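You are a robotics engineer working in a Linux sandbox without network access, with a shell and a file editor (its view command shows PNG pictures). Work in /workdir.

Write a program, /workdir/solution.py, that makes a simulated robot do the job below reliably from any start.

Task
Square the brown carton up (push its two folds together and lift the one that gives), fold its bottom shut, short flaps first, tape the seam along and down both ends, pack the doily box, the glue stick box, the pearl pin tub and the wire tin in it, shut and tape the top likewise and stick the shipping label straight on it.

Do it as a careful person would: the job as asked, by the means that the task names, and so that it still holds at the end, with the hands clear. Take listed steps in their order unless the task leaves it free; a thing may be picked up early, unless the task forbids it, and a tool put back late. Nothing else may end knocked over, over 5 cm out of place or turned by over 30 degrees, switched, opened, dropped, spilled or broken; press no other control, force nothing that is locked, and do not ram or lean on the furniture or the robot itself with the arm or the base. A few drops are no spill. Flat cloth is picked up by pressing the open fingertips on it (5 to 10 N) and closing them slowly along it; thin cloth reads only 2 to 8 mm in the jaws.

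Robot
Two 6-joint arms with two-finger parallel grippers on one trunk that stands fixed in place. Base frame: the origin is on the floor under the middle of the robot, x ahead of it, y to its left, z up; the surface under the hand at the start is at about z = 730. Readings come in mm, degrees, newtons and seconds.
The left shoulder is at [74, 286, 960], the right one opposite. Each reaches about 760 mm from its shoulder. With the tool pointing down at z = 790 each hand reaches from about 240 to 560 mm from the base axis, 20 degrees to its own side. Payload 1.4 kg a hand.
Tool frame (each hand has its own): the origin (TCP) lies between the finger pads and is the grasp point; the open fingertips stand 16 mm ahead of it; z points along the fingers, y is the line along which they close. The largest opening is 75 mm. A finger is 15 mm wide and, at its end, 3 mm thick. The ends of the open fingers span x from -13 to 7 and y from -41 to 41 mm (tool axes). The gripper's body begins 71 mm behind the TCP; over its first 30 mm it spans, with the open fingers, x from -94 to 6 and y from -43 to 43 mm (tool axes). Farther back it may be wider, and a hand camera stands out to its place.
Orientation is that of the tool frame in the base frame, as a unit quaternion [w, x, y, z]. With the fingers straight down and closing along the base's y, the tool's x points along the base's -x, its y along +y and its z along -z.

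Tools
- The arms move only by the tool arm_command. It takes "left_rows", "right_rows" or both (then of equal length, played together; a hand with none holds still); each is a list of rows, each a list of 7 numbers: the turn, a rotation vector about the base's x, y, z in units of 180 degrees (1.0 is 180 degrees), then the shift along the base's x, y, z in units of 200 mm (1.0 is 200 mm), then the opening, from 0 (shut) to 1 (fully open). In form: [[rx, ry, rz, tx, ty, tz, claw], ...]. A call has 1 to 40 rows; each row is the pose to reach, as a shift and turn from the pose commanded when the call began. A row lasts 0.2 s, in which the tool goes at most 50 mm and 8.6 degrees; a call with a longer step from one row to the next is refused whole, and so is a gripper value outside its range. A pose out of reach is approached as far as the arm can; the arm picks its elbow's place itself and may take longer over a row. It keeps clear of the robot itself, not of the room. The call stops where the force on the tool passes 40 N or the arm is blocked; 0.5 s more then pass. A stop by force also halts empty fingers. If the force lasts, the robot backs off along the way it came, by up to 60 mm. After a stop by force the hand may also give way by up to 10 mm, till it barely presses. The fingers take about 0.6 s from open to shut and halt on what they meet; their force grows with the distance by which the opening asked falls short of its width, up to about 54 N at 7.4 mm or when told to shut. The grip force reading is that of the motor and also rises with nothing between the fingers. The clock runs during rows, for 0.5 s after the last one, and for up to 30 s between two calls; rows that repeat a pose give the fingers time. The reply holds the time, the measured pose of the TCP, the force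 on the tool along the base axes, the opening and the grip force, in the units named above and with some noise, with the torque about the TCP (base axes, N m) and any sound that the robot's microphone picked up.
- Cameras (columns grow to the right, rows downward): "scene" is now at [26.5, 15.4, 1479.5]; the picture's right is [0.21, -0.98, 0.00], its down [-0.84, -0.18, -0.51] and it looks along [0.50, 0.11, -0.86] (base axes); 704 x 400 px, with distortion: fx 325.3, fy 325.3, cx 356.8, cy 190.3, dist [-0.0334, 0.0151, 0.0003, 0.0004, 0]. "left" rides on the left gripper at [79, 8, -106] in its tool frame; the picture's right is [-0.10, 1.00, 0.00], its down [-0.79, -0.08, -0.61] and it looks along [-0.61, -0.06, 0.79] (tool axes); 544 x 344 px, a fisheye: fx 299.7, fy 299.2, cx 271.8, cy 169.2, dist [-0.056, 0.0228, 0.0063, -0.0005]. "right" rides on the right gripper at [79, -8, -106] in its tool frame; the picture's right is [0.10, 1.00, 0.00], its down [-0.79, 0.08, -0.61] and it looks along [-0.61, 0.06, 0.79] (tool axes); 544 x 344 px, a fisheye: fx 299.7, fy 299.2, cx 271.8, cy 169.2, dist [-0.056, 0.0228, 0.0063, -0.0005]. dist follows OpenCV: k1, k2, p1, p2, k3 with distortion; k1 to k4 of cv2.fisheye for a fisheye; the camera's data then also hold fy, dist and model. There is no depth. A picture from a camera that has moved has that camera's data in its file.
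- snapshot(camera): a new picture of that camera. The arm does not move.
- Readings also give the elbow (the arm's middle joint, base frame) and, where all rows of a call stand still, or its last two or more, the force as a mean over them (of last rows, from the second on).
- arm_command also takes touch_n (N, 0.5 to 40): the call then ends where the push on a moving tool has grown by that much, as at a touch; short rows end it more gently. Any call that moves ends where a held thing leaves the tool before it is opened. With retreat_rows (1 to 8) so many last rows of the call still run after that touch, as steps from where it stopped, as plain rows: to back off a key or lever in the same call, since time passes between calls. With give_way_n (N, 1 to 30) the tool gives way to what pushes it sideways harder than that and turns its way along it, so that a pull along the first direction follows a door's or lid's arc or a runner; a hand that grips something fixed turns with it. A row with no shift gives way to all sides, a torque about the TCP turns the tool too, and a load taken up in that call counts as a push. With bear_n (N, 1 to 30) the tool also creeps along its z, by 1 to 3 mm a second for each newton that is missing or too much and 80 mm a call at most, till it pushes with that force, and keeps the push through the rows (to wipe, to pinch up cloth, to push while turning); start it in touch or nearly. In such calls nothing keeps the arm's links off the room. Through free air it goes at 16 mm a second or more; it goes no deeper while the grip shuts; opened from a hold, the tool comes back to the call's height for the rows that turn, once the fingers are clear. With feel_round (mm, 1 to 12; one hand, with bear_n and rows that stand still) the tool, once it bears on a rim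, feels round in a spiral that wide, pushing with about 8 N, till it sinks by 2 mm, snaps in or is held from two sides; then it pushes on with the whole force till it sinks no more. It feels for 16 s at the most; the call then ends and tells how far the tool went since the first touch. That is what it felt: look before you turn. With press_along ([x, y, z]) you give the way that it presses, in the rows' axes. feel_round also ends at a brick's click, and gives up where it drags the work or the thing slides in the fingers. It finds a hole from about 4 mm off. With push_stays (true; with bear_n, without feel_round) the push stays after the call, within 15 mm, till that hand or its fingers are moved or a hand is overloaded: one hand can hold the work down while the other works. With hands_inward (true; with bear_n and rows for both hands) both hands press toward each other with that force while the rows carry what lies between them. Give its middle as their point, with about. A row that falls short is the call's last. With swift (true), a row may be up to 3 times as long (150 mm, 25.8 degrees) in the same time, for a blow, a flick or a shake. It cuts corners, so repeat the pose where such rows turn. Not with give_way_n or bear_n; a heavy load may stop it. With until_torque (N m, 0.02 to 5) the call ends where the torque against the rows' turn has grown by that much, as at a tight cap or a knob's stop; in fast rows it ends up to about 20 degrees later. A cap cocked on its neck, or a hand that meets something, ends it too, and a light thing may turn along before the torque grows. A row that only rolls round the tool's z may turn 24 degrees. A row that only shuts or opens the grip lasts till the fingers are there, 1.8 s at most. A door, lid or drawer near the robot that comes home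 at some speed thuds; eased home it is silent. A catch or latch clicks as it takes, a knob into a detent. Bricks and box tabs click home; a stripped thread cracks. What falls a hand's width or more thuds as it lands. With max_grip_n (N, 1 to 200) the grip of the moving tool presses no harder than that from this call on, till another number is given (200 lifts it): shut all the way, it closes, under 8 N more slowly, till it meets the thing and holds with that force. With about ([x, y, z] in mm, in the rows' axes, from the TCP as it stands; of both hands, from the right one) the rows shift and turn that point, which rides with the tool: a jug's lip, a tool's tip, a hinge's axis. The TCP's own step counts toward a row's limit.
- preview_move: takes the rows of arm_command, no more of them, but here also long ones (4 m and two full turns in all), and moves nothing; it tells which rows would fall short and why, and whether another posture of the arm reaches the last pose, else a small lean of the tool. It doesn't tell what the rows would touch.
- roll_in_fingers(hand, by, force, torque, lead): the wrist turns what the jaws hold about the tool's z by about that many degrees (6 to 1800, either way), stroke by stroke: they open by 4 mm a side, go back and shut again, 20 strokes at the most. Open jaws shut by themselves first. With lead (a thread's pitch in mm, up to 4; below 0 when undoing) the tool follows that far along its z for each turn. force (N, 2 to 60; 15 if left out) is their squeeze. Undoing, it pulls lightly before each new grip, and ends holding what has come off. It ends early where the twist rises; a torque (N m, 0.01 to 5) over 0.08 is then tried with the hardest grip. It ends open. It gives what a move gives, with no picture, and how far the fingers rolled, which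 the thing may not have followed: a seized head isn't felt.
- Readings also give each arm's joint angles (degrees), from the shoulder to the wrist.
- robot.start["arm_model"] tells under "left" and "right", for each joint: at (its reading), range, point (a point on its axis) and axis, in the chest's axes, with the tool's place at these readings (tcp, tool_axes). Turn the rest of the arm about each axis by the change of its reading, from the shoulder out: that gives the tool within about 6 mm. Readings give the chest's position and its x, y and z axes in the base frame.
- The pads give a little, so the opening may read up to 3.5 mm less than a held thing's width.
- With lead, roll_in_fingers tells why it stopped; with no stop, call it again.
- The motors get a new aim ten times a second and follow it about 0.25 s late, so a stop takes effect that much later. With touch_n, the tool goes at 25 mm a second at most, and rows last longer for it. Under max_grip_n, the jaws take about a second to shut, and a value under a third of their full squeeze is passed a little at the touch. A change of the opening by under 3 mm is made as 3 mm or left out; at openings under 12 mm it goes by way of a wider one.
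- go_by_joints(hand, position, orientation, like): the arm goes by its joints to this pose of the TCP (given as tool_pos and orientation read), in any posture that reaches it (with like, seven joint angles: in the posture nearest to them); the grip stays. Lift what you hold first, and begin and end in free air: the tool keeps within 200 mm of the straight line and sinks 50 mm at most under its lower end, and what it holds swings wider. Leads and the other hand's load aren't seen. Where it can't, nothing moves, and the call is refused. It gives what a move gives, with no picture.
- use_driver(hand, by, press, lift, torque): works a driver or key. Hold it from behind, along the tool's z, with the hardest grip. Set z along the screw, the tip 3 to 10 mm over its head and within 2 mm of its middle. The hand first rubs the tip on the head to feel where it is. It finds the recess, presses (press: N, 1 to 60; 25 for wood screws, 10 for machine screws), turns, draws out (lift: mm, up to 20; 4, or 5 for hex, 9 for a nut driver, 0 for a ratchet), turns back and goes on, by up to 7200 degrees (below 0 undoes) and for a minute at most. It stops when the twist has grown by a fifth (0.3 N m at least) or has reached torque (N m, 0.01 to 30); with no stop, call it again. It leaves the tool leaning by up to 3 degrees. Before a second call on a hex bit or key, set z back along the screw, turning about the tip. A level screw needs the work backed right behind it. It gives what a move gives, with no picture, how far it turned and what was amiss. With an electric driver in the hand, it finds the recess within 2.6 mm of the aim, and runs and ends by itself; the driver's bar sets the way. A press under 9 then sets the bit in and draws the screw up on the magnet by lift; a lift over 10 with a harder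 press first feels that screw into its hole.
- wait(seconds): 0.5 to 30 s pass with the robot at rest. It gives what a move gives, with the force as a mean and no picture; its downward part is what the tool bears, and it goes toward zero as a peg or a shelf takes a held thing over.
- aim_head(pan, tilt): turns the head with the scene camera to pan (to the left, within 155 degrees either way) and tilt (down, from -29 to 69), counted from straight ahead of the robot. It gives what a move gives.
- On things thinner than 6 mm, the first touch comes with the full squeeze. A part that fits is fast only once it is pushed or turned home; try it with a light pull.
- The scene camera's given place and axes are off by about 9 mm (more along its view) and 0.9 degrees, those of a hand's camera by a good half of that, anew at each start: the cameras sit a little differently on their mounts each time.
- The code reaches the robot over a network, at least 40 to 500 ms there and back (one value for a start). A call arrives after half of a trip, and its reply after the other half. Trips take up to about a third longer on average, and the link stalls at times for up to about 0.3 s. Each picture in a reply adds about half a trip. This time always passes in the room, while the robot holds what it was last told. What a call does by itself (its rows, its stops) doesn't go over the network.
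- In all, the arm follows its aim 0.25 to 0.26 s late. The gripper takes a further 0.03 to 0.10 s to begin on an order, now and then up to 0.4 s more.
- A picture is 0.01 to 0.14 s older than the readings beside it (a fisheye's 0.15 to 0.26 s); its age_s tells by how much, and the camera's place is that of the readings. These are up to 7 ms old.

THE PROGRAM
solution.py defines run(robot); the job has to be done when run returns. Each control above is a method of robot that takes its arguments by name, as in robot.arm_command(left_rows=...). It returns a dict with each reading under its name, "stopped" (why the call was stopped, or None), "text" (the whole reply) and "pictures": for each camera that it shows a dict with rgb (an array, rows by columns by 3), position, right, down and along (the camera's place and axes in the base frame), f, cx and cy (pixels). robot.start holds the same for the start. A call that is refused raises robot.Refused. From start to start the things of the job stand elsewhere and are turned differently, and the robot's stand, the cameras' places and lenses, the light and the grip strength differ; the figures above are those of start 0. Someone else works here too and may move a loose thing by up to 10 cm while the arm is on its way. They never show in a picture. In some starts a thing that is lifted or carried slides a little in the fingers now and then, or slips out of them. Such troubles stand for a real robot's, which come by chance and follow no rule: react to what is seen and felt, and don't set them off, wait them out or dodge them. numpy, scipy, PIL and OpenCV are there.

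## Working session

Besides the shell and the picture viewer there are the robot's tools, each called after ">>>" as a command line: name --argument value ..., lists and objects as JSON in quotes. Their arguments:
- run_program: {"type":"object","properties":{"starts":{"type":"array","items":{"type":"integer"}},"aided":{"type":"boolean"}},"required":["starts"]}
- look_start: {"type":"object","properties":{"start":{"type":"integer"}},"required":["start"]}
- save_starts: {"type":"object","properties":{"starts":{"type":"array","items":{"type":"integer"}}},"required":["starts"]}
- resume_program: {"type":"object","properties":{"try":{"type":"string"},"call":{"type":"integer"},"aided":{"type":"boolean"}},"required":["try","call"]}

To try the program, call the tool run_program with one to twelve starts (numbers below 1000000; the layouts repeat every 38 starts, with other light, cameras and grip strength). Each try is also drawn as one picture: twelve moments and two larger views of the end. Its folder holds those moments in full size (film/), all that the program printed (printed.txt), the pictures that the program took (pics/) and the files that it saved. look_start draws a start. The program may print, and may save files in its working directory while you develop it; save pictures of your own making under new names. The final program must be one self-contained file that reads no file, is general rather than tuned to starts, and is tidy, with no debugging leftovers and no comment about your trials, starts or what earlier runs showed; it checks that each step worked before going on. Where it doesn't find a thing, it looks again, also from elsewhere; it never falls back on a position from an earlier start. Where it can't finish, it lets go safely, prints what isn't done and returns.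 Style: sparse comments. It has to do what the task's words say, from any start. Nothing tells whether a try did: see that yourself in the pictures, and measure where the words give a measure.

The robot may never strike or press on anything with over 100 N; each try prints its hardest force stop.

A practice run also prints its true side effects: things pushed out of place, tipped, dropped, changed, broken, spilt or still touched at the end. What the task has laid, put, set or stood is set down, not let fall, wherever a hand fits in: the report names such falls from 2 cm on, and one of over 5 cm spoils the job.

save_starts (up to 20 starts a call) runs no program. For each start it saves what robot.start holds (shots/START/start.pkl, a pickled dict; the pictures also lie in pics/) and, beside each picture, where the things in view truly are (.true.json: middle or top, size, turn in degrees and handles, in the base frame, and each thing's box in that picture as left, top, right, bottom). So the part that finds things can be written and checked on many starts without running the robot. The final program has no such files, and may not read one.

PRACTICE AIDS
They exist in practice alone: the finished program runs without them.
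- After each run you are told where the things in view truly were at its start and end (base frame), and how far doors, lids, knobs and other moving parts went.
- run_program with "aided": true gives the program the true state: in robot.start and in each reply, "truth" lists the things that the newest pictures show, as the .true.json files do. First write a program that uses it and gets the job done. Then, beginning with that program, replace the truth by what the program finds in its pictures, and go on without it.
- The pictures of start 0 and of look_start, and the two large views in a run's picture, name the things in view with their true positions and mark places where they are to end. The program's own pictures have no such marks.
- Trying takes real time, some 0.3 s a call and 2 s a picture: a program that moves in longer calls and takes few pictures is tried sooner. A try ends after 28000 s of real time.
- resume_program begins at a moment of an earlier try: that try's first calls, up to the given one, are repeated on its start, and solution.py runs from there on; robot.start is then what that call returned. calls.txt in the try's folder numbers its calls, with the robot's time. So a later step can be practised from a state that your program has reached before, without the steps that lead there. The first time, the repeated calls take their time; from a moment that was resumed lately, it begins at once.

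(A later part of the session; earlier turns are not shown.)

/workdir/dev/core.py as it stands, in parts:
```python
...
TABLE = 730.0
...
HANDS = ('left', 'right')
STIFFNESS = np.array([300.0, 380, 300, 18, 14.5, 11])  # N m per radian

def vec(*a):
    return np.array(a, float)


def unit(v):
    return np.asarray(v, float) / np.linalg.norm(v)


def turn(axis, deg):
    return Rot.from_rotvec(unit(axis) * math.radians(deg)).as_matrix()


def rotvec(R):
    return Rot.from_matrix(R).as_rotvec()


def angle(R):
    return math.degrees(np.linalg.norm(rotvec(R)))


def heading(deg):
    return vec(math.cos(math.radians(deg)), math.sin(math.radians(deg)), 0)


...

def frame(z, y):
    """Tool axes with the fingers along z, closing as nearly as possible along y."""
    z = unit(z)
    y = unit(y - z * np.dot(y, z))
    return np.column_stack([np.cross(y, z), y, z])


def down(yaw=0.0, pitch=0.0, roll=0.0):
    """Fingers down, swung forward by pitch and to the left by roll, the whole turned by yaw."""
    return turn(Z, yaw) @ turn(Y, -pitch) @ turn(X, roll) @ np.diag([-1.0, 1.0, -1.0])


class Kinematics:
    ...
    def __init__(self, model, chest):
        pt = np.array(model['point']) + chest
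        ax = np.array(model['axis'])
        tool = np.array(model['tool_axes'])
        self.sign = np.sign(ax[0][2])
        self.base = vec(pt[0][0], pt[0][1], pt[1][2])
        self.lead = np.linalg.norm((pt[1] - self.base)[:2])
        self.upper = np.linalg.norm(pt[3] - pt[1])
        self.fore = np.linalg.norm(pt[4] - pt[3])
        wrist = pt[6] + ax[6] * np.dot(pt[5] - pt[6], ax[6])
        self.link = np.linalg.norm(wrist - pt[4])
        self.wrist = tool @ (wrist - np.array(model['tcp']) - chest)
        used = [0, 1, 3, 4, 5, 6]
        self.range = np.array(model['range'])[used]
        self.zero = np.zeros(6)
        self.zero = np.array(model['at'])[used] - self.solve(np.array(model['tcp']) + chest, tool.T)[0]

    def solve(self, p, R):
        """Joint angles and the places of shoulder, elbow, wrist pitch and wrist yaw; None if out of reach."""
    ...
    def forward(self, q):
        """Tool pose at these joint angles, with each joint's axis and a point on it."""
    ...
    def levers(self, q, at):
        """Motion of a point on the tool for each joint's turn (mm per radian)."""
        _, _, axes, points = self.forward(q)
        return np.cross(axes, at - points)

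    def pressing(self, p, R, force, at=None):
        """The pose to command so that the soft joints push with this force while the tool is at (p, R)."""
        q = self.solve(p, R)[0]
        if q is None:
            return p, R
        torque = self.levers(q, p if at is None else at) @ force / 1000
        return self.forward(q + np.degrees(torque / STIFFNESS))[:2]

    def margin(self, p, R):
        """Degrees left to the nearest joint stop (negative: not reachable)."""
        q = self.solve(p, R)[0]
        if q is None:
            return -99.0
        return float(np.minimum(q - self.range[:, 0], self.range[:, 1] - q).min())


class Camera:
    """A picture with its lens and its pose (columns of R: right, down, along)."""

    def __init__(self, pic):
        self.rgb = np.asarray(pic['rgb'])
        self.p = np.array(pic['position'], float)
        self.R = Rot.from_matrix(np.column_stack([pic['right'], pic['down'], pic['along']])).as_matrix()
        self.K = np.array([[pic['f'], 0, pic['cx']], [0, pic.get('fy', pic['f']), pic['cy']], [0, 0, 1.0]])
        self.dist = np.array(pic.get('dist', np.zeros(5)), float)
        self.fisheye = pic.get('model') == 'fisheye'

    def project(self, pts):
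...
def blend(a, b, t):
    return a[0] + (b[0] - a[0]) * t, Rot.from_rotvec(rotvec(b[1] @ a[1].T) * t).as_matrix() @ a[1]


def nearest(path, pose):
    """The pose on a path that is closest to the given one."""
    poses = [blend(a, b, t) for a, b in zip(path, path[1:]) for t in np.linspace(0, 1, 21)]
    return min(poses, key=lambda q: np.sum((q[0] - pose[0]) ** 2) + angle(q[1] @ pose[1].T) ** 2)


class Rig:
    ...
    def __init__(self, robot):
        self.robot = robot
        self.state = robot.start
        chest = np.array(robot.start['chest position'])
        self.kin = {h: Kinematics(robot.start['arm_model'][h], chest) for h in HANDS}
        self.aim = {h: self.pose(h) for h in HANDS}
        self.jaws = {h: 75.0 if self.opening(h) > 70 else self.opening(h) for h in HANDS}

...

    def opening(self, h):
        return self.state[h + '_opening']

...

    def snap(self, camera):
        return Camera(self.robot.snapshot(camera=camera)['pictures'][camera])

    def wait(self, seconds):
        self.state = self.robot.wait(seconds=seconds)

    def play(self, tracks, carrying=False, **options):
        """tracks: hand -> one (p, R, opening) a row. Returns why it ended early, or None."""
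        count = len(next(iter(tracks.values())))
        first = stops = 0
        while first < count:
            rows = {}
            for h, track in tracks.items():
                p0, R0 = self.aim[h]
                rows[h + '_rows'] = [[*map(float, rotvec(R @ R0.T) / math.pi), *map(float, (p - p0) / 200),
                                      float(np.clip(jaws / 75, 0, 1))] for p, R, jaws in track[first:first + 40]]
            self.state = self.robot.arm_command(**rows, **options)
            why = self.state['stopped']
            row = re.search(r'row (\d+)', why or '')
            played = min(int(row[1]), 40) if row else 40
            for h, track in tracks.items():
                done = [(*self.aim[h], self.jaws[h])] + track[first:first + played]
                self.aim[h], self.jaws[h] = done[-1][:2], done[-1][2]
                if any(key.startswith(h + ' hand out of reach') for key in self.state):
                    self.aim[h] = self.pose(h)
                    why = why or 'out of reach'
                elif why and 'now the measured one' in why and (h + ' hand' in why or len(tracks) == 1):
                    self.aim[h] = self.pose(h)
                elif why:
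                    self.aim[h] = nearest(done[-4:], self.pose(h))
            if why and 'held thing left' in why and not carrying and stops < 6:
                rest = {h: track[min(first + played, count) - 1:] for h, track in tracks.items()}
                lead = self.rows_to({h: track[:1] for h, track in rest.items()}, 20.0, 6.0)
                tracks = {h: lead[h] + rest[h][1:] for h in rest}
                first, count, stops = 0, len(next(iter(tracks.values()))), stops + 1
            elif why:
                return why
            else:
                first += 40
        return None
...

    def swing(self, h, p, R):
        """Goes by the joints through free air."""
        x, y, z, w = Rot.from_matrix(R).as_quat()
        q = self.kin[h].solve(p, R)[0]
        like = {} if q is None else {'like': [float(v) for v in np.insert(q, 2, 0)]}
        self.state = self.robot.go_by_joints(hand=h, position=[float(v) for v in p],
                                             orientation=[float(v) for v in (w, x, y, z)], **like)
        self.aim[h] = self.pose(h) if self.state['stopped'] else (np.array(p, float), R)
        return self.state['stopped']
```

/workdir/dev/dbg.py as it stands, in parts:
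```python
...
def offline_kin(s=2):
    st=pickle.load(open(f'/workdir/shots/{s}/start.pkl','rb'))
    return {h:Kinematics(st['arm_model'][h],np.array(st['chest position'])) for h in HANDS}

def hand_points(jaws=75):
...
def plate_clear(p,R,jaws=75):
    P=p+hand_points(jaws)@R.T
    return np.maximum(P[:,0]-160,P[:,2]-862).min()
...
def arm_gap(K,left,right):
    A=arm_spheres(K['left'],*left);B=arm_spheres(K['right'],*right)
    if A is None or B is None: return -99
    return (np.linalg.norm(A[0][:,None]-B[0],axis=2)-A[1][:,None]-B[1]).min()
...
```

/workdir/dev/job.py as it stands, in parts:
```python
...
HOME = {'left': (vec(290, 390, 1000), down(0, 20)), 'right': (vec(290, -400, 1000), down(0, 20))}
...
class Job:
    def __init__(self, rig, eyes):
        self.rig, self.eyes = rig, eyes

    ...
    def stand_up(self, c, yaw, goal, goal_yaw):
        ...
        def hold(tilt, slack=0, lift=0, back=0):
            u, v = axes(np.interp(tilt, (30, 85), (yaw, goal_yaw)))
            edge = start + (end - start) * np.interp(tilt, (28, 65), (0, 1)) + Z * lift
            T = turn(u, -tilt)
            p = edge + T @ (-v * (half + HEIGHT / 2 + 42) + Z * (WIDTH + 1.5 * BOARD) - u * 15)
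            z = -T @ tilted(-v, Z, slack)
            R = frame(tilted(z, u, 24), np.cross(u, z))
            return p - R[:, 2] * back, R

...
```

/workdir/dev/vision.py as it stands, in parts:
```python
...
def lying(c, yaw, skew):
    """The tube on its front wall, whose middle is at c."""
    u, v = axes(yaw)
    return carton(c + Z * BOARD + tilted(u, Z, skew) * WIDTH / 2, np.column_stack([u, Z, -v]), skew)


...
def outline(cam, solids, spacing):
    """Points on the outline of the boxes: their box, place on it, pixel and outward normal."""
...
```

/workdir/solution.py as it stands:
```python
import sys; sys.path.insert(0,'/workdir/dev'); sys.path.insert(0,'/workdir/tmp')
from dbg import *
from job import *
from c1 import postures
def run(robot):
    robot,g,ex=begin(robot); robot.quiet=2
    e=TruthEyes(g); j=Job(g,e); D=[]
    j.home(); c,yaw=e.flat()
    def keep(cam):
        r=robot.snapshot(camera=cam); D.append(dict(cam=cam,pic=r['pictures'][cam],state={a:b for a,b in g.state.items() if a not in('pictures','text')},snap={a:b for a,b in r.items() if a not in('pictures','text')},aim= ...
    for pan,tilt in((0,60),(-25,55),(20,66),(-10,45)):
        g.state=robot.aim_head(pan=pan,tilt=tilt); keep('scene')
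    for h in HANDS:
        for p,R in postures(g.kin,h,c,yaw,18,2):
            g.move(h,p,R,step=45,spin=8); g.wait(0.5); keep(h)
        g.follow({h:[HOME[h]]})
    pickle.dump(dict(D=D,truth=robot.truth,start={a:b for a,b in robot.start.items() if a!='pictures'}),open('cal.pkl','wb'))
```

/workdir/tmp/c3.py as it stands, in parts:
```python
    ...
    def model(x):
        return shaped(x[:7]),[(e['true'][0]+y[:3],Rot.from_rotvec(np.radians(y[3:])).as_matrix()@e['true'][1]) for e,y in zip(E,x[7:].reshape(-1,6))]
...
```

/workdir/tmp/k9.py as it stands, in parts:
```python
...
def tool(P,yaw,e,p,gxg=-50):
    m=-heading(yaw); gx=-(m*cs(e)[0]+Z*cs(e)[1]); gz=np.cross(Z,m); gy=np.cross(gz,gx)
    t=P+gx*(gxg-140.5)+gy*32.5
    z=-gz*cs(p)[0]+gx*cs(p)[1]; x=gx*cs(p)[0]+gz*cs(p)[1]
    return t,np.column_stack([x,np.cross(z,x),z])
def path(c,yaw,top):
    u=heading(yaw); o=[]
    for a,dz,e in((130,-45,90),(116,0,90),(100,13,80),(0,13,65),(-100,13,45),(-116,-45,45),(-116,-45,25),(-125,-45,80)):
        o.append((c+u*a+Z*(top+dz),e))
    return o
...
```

```bash
cd /workdir; python3 - <<'E'
s=open('dev/core.py').read()
s=s.replace("STIFFNESS = np.array([300.0, 380, 300, 18, 14.5, 11])  # N m per radian",
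"""STIFFNESS = np.array([270.0, 310, 270, 15.5, 12.2, 9.3])  # N m per radian
FLEX = np.array([0, 0.12, 0.05, 0.5, 0.75, 1.0])  # degrees per N m that the motors don't read
WORKPLACE = np.array([380.0, -50, TABLE])""")
s=s.replace('''def heading(deg):''','''def spin(degrees):
    return Rot.from_rotvec(np.radians(degrees)).as_matrix()


def heading(deg):''')
s=s.replace('''def turn(axis, deg):
    return Rot.from_rotvec(unit(axis) * math.radians(deg)).as_matrix()
''','''def cross(a, b):
    return vec(a[1] * b[2] - a[2] * b[1], a[2] * b[0] - a[0] * b[2], a[0] * b[1] - a[1] * b[0])


def turn(axis, deg):
    return spin(unit(axis) * deg)
''').replace("return Rot.from_rotvec(np.radians(degrees)).as_matrix()","return cv2.Rodrigues(np.radians(degrees))[0]")
import re
head,tail=s.split('def frame(z, y):')
tail=tail.replace('np.cross(axes, at - points)','@@').replace('np.cross(','cross(').replace('@@','np.cross(axes, at - points)')
s=head+'def frame(z, y):'+tail
s=s.replace("""        self.zero = np.array(model['at'])[used] - self.solve(np.array(model['tcp']) + chest, tool.T)[0]
""","""        self.zero = np.array(model['at'])[used] - self.solve(np.array(model['tcp']) + chest, tool.T)[0]
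        self.error = np.zeros(12)  # joint offsets, then shift and turn of the arm's base
""")
s=s.replace('''    def pressing(self, p, R, force, at=None):''','''    def droop(self, q):
        p, R = self.forward(q)[:2]
        return FLEX * (self.levers(q, p + R @ vec(-25, 0, -95)) @ (-0.008 * Z))

    def true(self, p, R, error=None):
        """Where the tool is when the motors read this pose."""
        error = self.error if error is None else error
        q = self.solve(p, R)[0]
        if q is not None:
            p, R = self.forward(q + self.droop(q) + error[:6])[:2]
        T = spin(error[9:])
        return WORKPLACE + T @ (p - WORKPLACE) + error[6:9], T @ R

    def read(self, p, R):
        """What the motors read when the tool is at this pose."""
        T = spin(self.error[9:]).T
        p, R = WORKPLACE + T @ (p - WORKPLACE - self.error[6:9]), T @ R
        q = self.solve(p, R)[0]
        if q is None:
            return p, R
        q = q - self.error[:6]
        return self.forward(q - self.droop(q))[:2]

    def pressing(self, p, R, force, at=None):''')
s=s.replace('''        """Degrees left to the nearest joint stop (negative: not reachable)."""
        q = self.solve(p, R)[0]''','''        """Degrees left to the nearest joint stop (negative: not reachable)."""
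        q = self.solve(*self.read(p, R))[0]''')
# Rig
a=s.index("        self.aim = {h: self.pose(h) for h in HANDS}"); b=s.index("    def opening(self, h):")
s=s[:a]+'''        self.order = {h: self.reading(h) for h in HANDS}
        self.aim = {h: self.pose(h) for h in HANDS}
        self.jaws = {h: 75.0 if self.opening(h) > 70 else self.opening(h) for h in HANDS}
        self.lens_error = {name: np.zeros(6) for name in ('scene', *HANDS)}
        self.mount = {}
        for h in HANDS:
            cam, (p, R) = Camera(robot.start['pictures'][h], h), self.reading(h)
            self.mount[h] = R.T @ (cam.p - p), R.T @ cam.R

    def reading(self, h):
        w, x, y, z = self.state[h + '_orientation']
        return np.array(self.state[h + '_tool_pos']), Rot.from_quat([x, y, z, w]).as_matrix()

    def pose(self, h):
        return self.kin[h].true(*self.reading(h))

'''+s[b:]
s=s.replace('''    def snap(self, camera):
        return Camera(self.robot.snapshot(camera=camera)['pictures'][camera])
''','''    def snap(self, name):
        if name in HANDS:
            self.wait(0.5)
        cam = Camera(self.robot.snapshot(camera=name)['pictures'][name], name)
        cam.p, cam.R = self.viewpoint(cam, self.lens_error[name])
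        return cam

    def viewpoint(self, cam, lens_error, arm_error=None):
        """Where a picture was truly taken from."""
        p, R = cam.given
        if cam.name in HANDS:
            at, turned = self.mount[cam.name]
            p, R = self.kin[cam.name].true(p - R @ turned.T @ at, R @ turned.T, arm_error)
            p, R = p + R @ at, R @ turned
        return p + R @ lens_error[:3], R @ spin(lens_error[3:])
''')
s=s.replace("    def __init__(self, pic):\n","    def __init__(self, pic, name=None):\n        self.name = name\n")
s=s.replace("        self.K = np.array([[pic['f']","        self.given = self.p, self.R\n        self.K = np.array([[pic['f']")
s=s.replace('''                p0, R0 = self.aim[h]
                rows[h + '_rows'] = [[*map(float, rotvec(R @ R0.T) / math.pi), *map(float, (p - p0) / 200),
                                      float(np.clip(jaws / 75, 0, 1))] for p, R, jaws in track[first:first + 40]]
''','''                p0, R0 = self.order[h]
                orders = [(*self.kin[h].read(p, R), jaws) for p, R, jaws in track[first:first + 40]]
                rows[h + '_rows'] = [[*map(float, rotvec(R @ R0.T) / math.pi), *map(float, (p - p0) / 200),
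                                      float(np.clip(jaws / 75, 0, 1))] for p, R, jaws in orders]
''')
s=s.replace('''                    self.aim[h] = nearest(done[-4:], self.pose(h))
''','''                    self.aim[h] = nearest(done[-4:], self.pose(h))
                self.order[h] = self.kin[h].read(*self.aim[h])
''')
a=s.index("    def swing(self, h, p, R):")
s=s[:a].rstrip()+'\n'
open('dev/core.py','w').write(s)
E
cat > tmp/c8.py <<'E'
import sys; sys.path.insert(0,'/workdir/dev')
from dbg import *
from vision import *
from job import HOME
K=offline_kin(2); rng=np.random.default_rng(1)
SH=[vec(a,b,0) for a in(-40,50) for b in(-70,60)]
FLATS=[(vec(386,0,730),-88),(vec(356,-30,730),-43),(vec(300,-130,730),-100),(vec(420,40,730),-70)]
def shift_for(c,yaw): return np.clip(c+heading(yaw)*70-vec(380,-80,730),[-40,-70,0],[50,60,0])
def safe(h,w):
    o='right' if h=='left' else 'left'
    for d in SH:
        p,R=w[0]+d,w[1]; P=p+hand_points()@R.T
        if K[h].margin(p,R)<9 or plate_clear(p,R)<30 or P[:,2].min()<825 or P[:,0].max()>560: return False
        if arm_gap(K,*[{h:(p,R,75),o:(*HOME[o],75)}[k] for k in HANDS])<30: return False
    return True
SIG=np.r_[[1.2,.6,1,3,2,2],[9,9,4,.5,.5,1],[5,5,5,.5,.5,.5]]
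def info(h,w,cam,mount,mask):
    out=[]
    for c,yaw in FLATS:
        p,R=w[0]+shift_for(c,yaw),w[1]; S=lying(c,yaw,2.1)
        def place(x):
            a,b=K[h].true(p,R,x[:12]); a,b=a+b@mount[0],b@mount[1]; cam.p,cam.R=a+b@x[12:15],b@spin(x[15:])
        place(np.zeros(18)); i,l,px,n=outline(cam,S,20)
        if len(px):
            ok=~mask[px[:,1].astype(int),px[:,0].astype(int)]; P=np.einsum('ni,nij->nj',l,S[i])[ok]; n=n[ok]; px=px[ok]
        if len(px)<12: return None
        J=[]
        for e in np.eye(18):
            place(e*0.01); J.append(((cam.project(P)-px)*n).sum(1)/0.01)
        J=np.array(J).T*SIG; out.append(J.T@J/1.5)
    return np.array(out)
for h in HANDS:
    st=pickle.load(open('/workdir/shots/2/start.pkl','rb')); cam=Camera(st['pictures'][h]); w,x,y,z=st[h+'_orientation']; R=Rot.from_quat([x,y,z,w]).as_matrix()
    mount=R.T@(cam.p-st[h+'_tool_pos']),R.T@cam.R
    mask=np.zeros((344,544),np.uint8); cv2.fillPoly(mask,[np.array([(185,125),(80,255),(130,344),(430,344),(470,260),(355,120),(350,270),(205,285)])],1); mask=mask>0
    C=[]; T=[]
    while len(C)<160:
        k=(*(np.round(rng.uniform([240,-260,84*10],[500,160,1000])/10)*10),*(np.round(rng.uniform([-90,-25,-45],[90,55,45])/5)*5)); w=(vec(*k[:3]),down(*k[3:]))
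        if not safe(h,w): continue
        if len(T)<40:
            p=w[0]-Z*rng.uniform(0,100); f=lambda x:(lambda a:np.r_[a[0],np.degrees(rotvec(a[1]@w[1].T))*1.0])(K[h].true(p,w[1],x[:12]))
            T.append(np.array([(f(e*0.01)-f(e*0))/0.01 for e in np.eye(18)]).T*SIG)
        I=info(h,w,cam,mount,mask)
        if I is not None: C.append((k,w,I))
    T=np.vstack(T); W=T.T@T/len(T)*6
    cost=lambda ids:np.sqrt(np.mean([np.trace(np.linalg.solve(np.eye(18)+A,W)) for A in sum(C[i][2] for i in ids)]))
    ids=list(range(8))
    for it in range(3):
        for k in range(8): ids[k]=min((i for i in range(len(C)) if i not in ids[:k]+ids[k+1:]),key=lambda i:cost(ids[:k]+[i]+ids[k+1:]))
    Wp=[HOME[h]]+[C[i][1] for i in ids]; import itertools
    def leg(a,b):
        ok=all(safe(h,blend(a,b,t)) for t in np.linspace(.15,.85,6)) if a is not HOME[h] and b is not HOME[h] else all(K[h].margin(*w)>8 and plate_clear(*w)>30 for d in SH for w in [blend(a if a is HOME[h] else (a[0]+d,a[1]),b if b is HOME[h] else (b[0]+d,b[1]),t) for t in np.linspace(.1,.9,9)])
        return max(np.linalg.norm(a[0]-b[0])/45,angle(a[1]@b[1].T)/8)+(0 if ok else 1000)
    L=np.array([[leg(a,b) if a is not b else 0 for b in Wp] for a in Wp])
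    best=min(itertools.permutations(range(1,9)),key=lambda o:sum(L[a,b] for a,b in zip((0,*o),(*o,0))))
    print(h,cost(ids),sum(L[a,b] for a,b in zip((0,*best),(*best,0))),[tuple(int(v) for v in C[ids[i-1]][0]) for i in best])
E
time python3 tmp/c8.py
```

```text
left 1.0189292679787323 62.13684956044822 [(350, 140, 890, 20, -25, -40), (260, -90, 870, 10, 10, -45), (250, -90, 950, -5, 5, -20), (300, 90, 850, -60, 30, 0), (370, -120, 850, -80, 50, -10), (380, 140, 870, -80, 25, -15), (410, 30, 870, -85, -20, 40), (380, 20, 860, -65, 55, 30)]
right 1.0608137640143374 63.681237099224546 [(360, -110, 850, 35, 55, 25), (330, -210, 880, 30, 10, 25), (260, 150, 920, -45, 35, 45), (280, 20, 920, -20, -15, 40), (250, -30, 970, -40, -15, 5), (260, -230, 940, -45, 15, 45), (400, -50, 860, -30, 50, 0), (300, -250, 940, 40, 0, -45)]
real	0m29.342s
user	0m29.325s
sys	0m0.114s
```

```bash
cd /workdir; ls; ls dev tmp; wc -l dev/*.py; cat solution.py
```

```text
dev
pics
runs
shots
solution.py
start0
tmp
dev:
__pycache__
core.py
dbg.py
job.py
montage.py
overlay.py
t_kin.py
t_views.py
truecam.py
vision.py

tmp:
__pycache__
a.png
c1.py
c2.py
c3.py
c4.py
c5.py
c6.py
c7.py
c8.py
cal.pkl
d1.py
fitarm.py
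g1.py
k1.py
k10.py
k11.py
k12.py
k2.py
k3.py
k4.py
k5.py
k6.py
k7.py
k8.py
k9.py
m0.png
m1.png
m2.png
p1.py
poster.png
tab.png
  344 dev/core.py
  156 dev/dbg.py
  194 dev/job.py
   23 dev/montage.py
   24 dev/overlay.py
   15 dev/t_kin.py
    6 dev/t_views.py
   31 dev/truecam.py
  132 dev/vision.py
  925 total
import sys; sys.path.insert(0,'/workdir/dev'); sys.path.insert(0,'/workdir/tmp')
from dbg import *
from job import *
from c1 import postures
def run(robot):
    robot,g,ex=begin(robot); robot.quiet=2
    e=TruthEyes(g); j=Job(g,e); D=[]
    j.home(); c,yaw=e.flat()
    def keep(cam):
        r=robot.snapshot(camera=cam); D.append(dict(cam=cam,pic=r['pictures'][cam],state={a:b for a,b in g.state.items() if a not in('pictures','text')},snap={a:b for a,b in r.items() if a not in('pictures','text')},aim=dict(g.aim)))
    for pan,tilt in((0,60),(-25,55),(20,66),(-10,45)):
        g.state=robot.aim_head(pan=pan,tilt=tilt); keep('scene')
    for h in HANDS:
        for p,R in postures(g.kin,h,c,yaw,18,2):
            g.move(h,p,R,step=45,spin=8); g.wait(0.5); keep(h)
        g.follow({h:[HOME[h]]})
    pickle.dump(dict(D=D,truth=robot.truth,start={a:b for a,b in robot.start.items() if a!='pictures'}),open('cal.pkl','wb'))
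```

```bash
cd /workdir; cat dev/core.py
```

```text
import math
import re
import numpy as np
import cv2
from scipy.spatial.transform import Rotation as Rot

TABLE = 730.0
X, Y, Z = np.eye(3)
HANDS = ('left', 'right')
STIFFNESS = np.array([270.0, 310, 270, 15.5, 12.2, 9.3])  # N m per radian
FLEX = np.array([0, 0.12, 0.05, 0.5, 0.75, 1.0])  # degrees per N m that the motors don't read
WORKPLACE = np.array([380.0, -50, TABLE])


def vec(*a):
    return np.array(a, float)


def unit(v):
    return np.asarray(v, float) / np.linalg.norm(v)


def cross(a, b):
    return vec(a[1] * b[2] - a[2] * b[1], a[2] * b[0] - a[0] * b[2], a[0] * b[1] - a[1] * b[0])


def turn(axis, deg):
    return spin(unit(axis) * deg)


def rotvec(R):
    return Rot.from_matrix(R).as_rotvec()


def angle(R):
    return math.degrees(np.linalg.norm(rotvec(R)))


def spin(degrees):
    return cv2.Rodrigues(np.radians(degrees))[0]


def heading(deg):
    return vec(math.cos(math.radians(deg)), math.sin(math.radians(deg)), 0)


def bearing(v):
    return math.degrees(math.atan2(v[1], v[0]))


def wrap(deg, period=360.0):
    return (deg + period / 2) % period - period / 2


def frame(z, y):
    """Tool axes with the fingers along z, closing as nearly as possible along y."""
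    z = unit(z)
    y = unit(y - z * np.dot(y, z))
    return np.column_stack([cross(y, z), y, z])


def down(yaw=0.0, pitch=0.0, roll=0.0):
    """Fingers down, swung forward by pitch and to the left by roll, the whole turned by yaw."""
    return turn(Z, yaw) @ turn(Y, -pitch) @ turn(X, roll) @ np.diag([-1.0, 1.0, -1.0])


class Kinematics:
    """Closed-form joint angles of one arm, with the lengths taken from the robot's arm model."""

    def __init__(self, model, chest):
        pt = np.array(model['point']) + chest
        ax = np.array(model['axis'])
        tool = np.array(model['tool_axes'])
        self.sign = np.sign(ax[0][2])
        self.base = vec(pt[0][0], pt[0][1], pt[1][2])
        self.lead = np.linalg.norm((pt[1] - self.base)[:2])
        self.upper = np.linalg.norm(pt[3] - pt[1])
        self.fore = np.linalg.norm(pt[4] - pt[3])
        wrist = pt[6] + ax[6] * np.dot(pt[5] - pt[6], ax[6])
        self.link = np.linalg.norm(wrist - pt[4])
        self.wrist = tool @ (wrist - np.array(model['tcp']) - chest)
        used = [0, 1, 3, 4, 5, 6]
        self.range = np.array(model['range'])[used]
        self.zero = np.zeros(6)
        self.zero = np.array(model['at'])[used] - self.solve(np.array(model['tcp']) + chest, tool.T)[0]
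        self.error = np.zeros(12)  # joint offsets, then shift and turn of the arm's base

    def solve(self, p, R):
        """Joint angles and the places of shoulder, elbow, wrist pitch and wrist yaw; None if out of reach."""
        w = p + R @ self.wrist
        e = unit((w - self.base) * [1, 1, 0])
        n = cross(Z, e)
        z = R[:, 2]
        d = unit(z - n * np.dot(z, n))
        j4 = w - self.link * d
        s = self.base + self.lead * e
        r, h = np.dot(j4 - s, e), j4[2] - s[2]
        span = math.hypot(r, h)
        if not abs(self.upper - self.fore) + 1 < span < self.upper + self.fore:
            return None, None
        up = math.atan2(h, r) + math.acos((self.upper ** 2 + span ** 2 - self.fore ** 2) / (2 * self.upper * span))
        elbow = s + self.upper * (math.cos(up) * e + math.sin(up) * Z)
        fore = math.atan2(j4[2] - elbow[2], np.dot(j4 - elbow, e))
        dip = math.atan2(d[2], np.dot(d, e))
        a5 = cross(d, n)
        q = np.degrees([self.sign * math.atan2(e[1], e[0]), -up, up - fore, fore - dip,
                        -self.sign * math.asin(np.dot(z, n)),
                        -self.sign * math.atan2(np.dot(a5, R[:, 1]), np.dot(a5, R[:, 0]))])
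        return wrap(q + self.zero), np.array([s, elbow, j4, w])

    def forward(self, q):
        """Tool pose at these joint angles, with each joint's axis and a point on it."""
        q = q - self.zero
        e = heading(self.sign * q[0])
        n = cross(Z, e)
        s = self.base + self.lead * e
        elbow = s + self.upper * turn(n, q[1]) @ e
        j4 = elbow + self.fore * turn(n, q[1] + q[2]) @ e
        d = turn(n, q[1] + q[2] + q[3]) @ e
        w = j4 + self.link * d
        a5 = cross(d, n)
        z = turn(a5, -self.sign * q[4]) @ d
        x = turn(z, self.sign * q[5]) @ a5
        R = np.column_stack([x, cross(z, x), z])
        axes = np.array([self.sign * Z, n, n, n, -self.sign * a5, self.sign * z])
        return w - R @ self.wrist, R, axes, np.array([self.base, s, elbow, j4, w, w])

    def levers(self, q, at):
        """Motion of a point on the tool for each joint's turn (mm per radian)."""
        _, _, axes, points = self.forward(q)
        return np.cross(axes, at - points)

    def droop(self, q):
        p, R = self.forward(q)[:2]
        return FLEX * (self.levers(q, p + R @ vec(-25, 0, -95)) @ (-0.008 * Z))

    def true(self, p, R, error=None):
        """Where the tool is when the motors read this pose."""
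        error = self.error if error is None else error
        q = self.solve(p, R)[0]
        if q is not None:
            p, R = self.forward(q + self.droop(q) + error[:6])[:2]
        T = spin(error[9:])
        return WORKPLACE + T @ (p - WORKPLACE) + error[6:9], T @ R

    def read(self, p, R):
        """What the motors read when the tool is at this pose."""
        T = spin(self.error[9:]).T
        p, R = WORKPLACE + T @ (p - WORKPLACE - self.error[6:9]), T @ R
        q = self.solve(p, R)[0]
        if q is None:
            return p, R
        q = q - self.error[:6]
        return self.forward(q - self.droop(q))[:2]

    def pressing(self, p, R, force, at=None):
        """The pose to command so that the soft joints push with this force while the tool is at (p, R)."""
        q = self.solve(p, R)[0]
        if q is None:
            return p, R
        torque = self.levers(q, p if at is None else at) @ force / 1000
        return self.forward(q + np.degrees(torque / STIFFNESS))[:2]

    def margin(self, p, R):
        """Degrees left to the nearest joint stop (negative: not reachable)."""
        q = self.solve(*self.read(p, R))[0]
        if q is None:
            return -99.0
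        return float(np.minimum(q - self.range[:, 0], self.range[:, 1] - q).min())


class Camera:
    """A picture with its lens and its pose (columns of R: right, down, along)."""

    def __init__(self, pic, name=None):
        self.name = name
        self.rgb = np.asarray(pic['rgb'])
        self.p = np.array(pic['position'], float)
        self.R = Rot.from_matrix(np.column_stack([pic['right'], pic['down'], pic['along']])).as_matrix()
        self.given = self.p, self.R
        self.K = np.array([[pic['f'], 0, pic['cx']], [0, pic.get('fy', pic['f']), pic['cy']], [0, 0, 1.0]])
        self.dist = np.array(pic.get('dist', np.zeros(5)), float)
        self.fisheye = pic.get('model') == 'fisheye'

    def project(self, pts):
        pts = np.asarray(pts, float)
        c = (pts.reshape(-1, 3) - self.p) @ self.R
        k = self.dist
        if self.fisheye:
            r = np.hypot(c[:, 0], c[:, 1]) + 1e-9
            t = np.minimum(np.arctan2(r, c[:, 2]), 1.5)
            xy = c[:, :2] * (t * np.polyval([k[3], k[2], k[1], k[0], 1], t * t) / r)[:, None]
        else:
            x, y = (c[:, :2] / np.maximum(c[:, 2:], 1.0)).T
            s = x * x + y * y
            g = 1 + k[0] * s + k[1] * s * s + k[4] * s ** 3
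            xy = np.column_stack([x * g + 2 * k[2] * x * y + k[3] * (s + 2 * x * x),
                                  y * g + k[2] * (s + 2 * y * y) + 2 * k[3] * x * y])
        return (xy * self.K.diagonal()[:2] + self.K[:2, 2]).reshape(pts.shape[:-1] + (2,))

    def rays(self, px):
        px = np.asarray(px, float)
        if self.fisheye:
            xy = (px.reshape(-1, 2) - self.K[:2, 2]) / self.K.diagonal()[:2]
            r = np.linalg.norm(xy, axis=1) + 1e-9
            t = r.copy()
            for _ in range(12):
                t = r / np.polyval([*self.dist[3::-1], 1], t * t)
            d = np.column_stack([xy * (np.sin(t) / r)[:, None], np.cos(t)])
        else:
            xy = cv2.undistortPoints(px.reshape(-1, 1, 2), self.K, self.dist).reshape(-1, 2)
            d = np.column_stack([xy, np.ones(len(xy))])
            d /= np.linalg.norm(d, axis=1)[:, None]
        return (d @ self.R.T).reshape(px.shape[:-1] + (3,))

    def on_plane(self, px, z):
        d = self.rays(px)
        return self.p + d * ((z - self.p[2]) / d[..., 2])[..., None]


def blend(a, b, t):
    return a[0] + (b[0] - a[0]) * t, Rot.from_rotvec(rotvec(b[1] @ a[1].T) * t).as_matrix() @ a[1]


def nearest(path, pose):
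    """The pose on a path that is closest to the given one."""
    poses = [blend(a, b, t) for a, b in zip(path, path[1:]) for t in np.linspace(0, 1, 21)]
    return min(poses, key=lambda q: np.sum((q[0] - pose[0]) ** 2) + angle(q[1] @ pose[1].T) ** 2)


class Rig:
    """Both arms, driven by absolute poses (p, R) with the opening in mm."""

    def __init__(self, robot):
        self.robot = robot
        self.state = robot.start
        chest = np.array(robot.start['chest position'])
        self.kin = {h: Kinematics(robot.start['arm_model'][h], chest) for h in HANDS}
        self.order = {h: self.reading(h) for h in HANDS}
        self.aim = {h: self.pose(h) for h in HANDS}
        self.jaws = {h: 75.0 if self.opening(h) > 70 else self.opening(h) for h in HANDS}
        self.lens_error = {name: np.zeros(6) for name in ('scene', *HANDS)}
        self.mount = {}
        for h in HANDS:
            cam, (p, R) = Camera(robot.start['pictures'][h], h), self.reading(h)
            self.mount[h] = R.T @ (cam.p - p), R.T @ cam.R

    def reading(self, h):
        w, x, y, z = self.state[h + '_orientation']
        return np.array(self.state[h + '_tool_pos']), Rot.from_quat([x, y, z, w]).as_matrix()

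    def pose(self, h):
        return self.kin[h].true(*self.reading(h))

    def opening(self, h):
        return self.state[h + '_opening']

    def force(self, h):
        return np.array(self.state.get(h + '_mean force', self.state[h + '_ft_force']))

    def snap(self, name):
        if name in HANDS:
            self.wait(0.5)
        cam = Camera(self.robot.snapshot(camera=name)['pictures'][name], name)
        cam.p, cam.R = self.viewpoint(cam, self.lens_error[name])
        return cam

    def viewpoint(self, cam, lens_error, arm_error=None):
        """Where a picture was truly taken from."""
        p, R = cam.given
        if cam.name in HANDS:
            at, turned = self.mount[cam.name]
            p, R = self.kin[cam.name].true(p - R @ turned.T @ at, R @ turned.T, arm_error)
            p, R = p + R @ at, R @ turned
        return p + R @ lens_error[:3], R @ spin(lens_error[3:])

    def wait(self, seconds):
        self.state = self.robot.wait(seconds=seconds)

    def play(self, tracks, carrying=False, **options):
        """tracks: hand -> one (p, R, opening) a row. Returns why it ended early, or None."""
        count = len(next(iter(tracks.values())))
        first = stops = 0
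        while first < count:
            rows = {}
            for h, track in tracks.items():
                p0, R0 = self.order[h]
                orders = [(*self.kin[h].read(p, R), jaws) for p, R, jaws in track[first:first + 40]]
                rows[h + '_rows'] = [[*map(float, rotvec(R @ R0.T) / math.pi), *map(float, (p - p0) / 200),
                                      float(np.clip(jaws / 75, 0, 1))] for p, R, jaws in orders]
            self.state = self.robot.arm_command(**rows, **options)
            why = self.state['stopped']
            row = re.search(r'row (\d+)', why or '')
            played = min(int(row[1]), 40) if row else 40
            for h, track in tracks.items():
                done = [(*self.aim[h], self.jaws[h])] + track[first:first + played]
                self.aim[h], self.jaws[h] = done[-1][:2], done[-1][2]
                if any(key.startswith(h + ' hand out of reach') for key in self.state):
                    self.aim[h] = self.pose(h)
                    why = why or 'out of reach'
                elif why and 'now the measured one' in why and (h + ' hand' in why or len(tracks) == 1):
                    self.aim[h] = self.pose(h)
                elif why:
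                    self.aim[h] = nearest(done[-4:], self.pose(h))
                self.order[h] = self.kin[h].read(*self.aim[h])
            if why and 'held thing left' in why and not carrying and stops < 6:
                rest = {h: track[min(first + played, count) - 1:] for h, track in tracks.items()}
                lead = self.rows_to({h: track[:1] for h, track in rest.items()}, 20.0, 6.0)
                tracks = {h: lead[h] + rest[h][1:] for h in rest}
                first, count, stops = 0, len(next(iter(tracks.values()))), stops + 1
            elif why:
                return why
            else:
                first += 40
        return None

    def rows_to(self, paths, step, spin):
        tracks = {h: [] for h in paths}
        last = {h: (*self.aim[h], self.jaws[h]) for h in paths}
        for points in zip(*paths.values()):
            goal = {h: (np.array(w[0], float), w[1], w[2] if len(w) > 2 else last[h][2]) for h, w in zip(paths, points)}
            n = max(max(np.linalg.norm(goal[h][0] - last[h][0]) / step, angle(goal[h][1] @ last[h][1].T) / spin)
                    for h in paths)
            n = max(1, math.ceil(n - 1e-6))
            for h in paths:
                tracks[h] += [(*blend(last[h], goal[h], k / n), last[h][2] + (goal[h][2] - last[h][2]) * k / n)
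                              for k in range(1, n + 1)]
            last = goal
        return tracks

    def follow(self, paths, step=30.0, spin=7.0, **options):
        """paths: hand -> waypoints (p, R[, opening]); the hands pass their waypoints together."""
        return self.play(self.rows_to(paths, step, spin), **options)

    def move(self, h, p=None, R=None, jaws=None, **options):
        goal = (self.aim[h][0] if p is None else p, self.aim[h][1] if R is None else R,
                self.jaws[h] if jaws is None else jaws)
        return self.follow({h: [goal]}, **options)

    def shift(self, h, by, **options):
        return self.move(h, self.aim[h][0] + by, **options)

    def grip(self, h, jaws, force=200):
        return self.play({h: [(*self.aim[h], jaws)] * 2}, max_grip_n=force)
```

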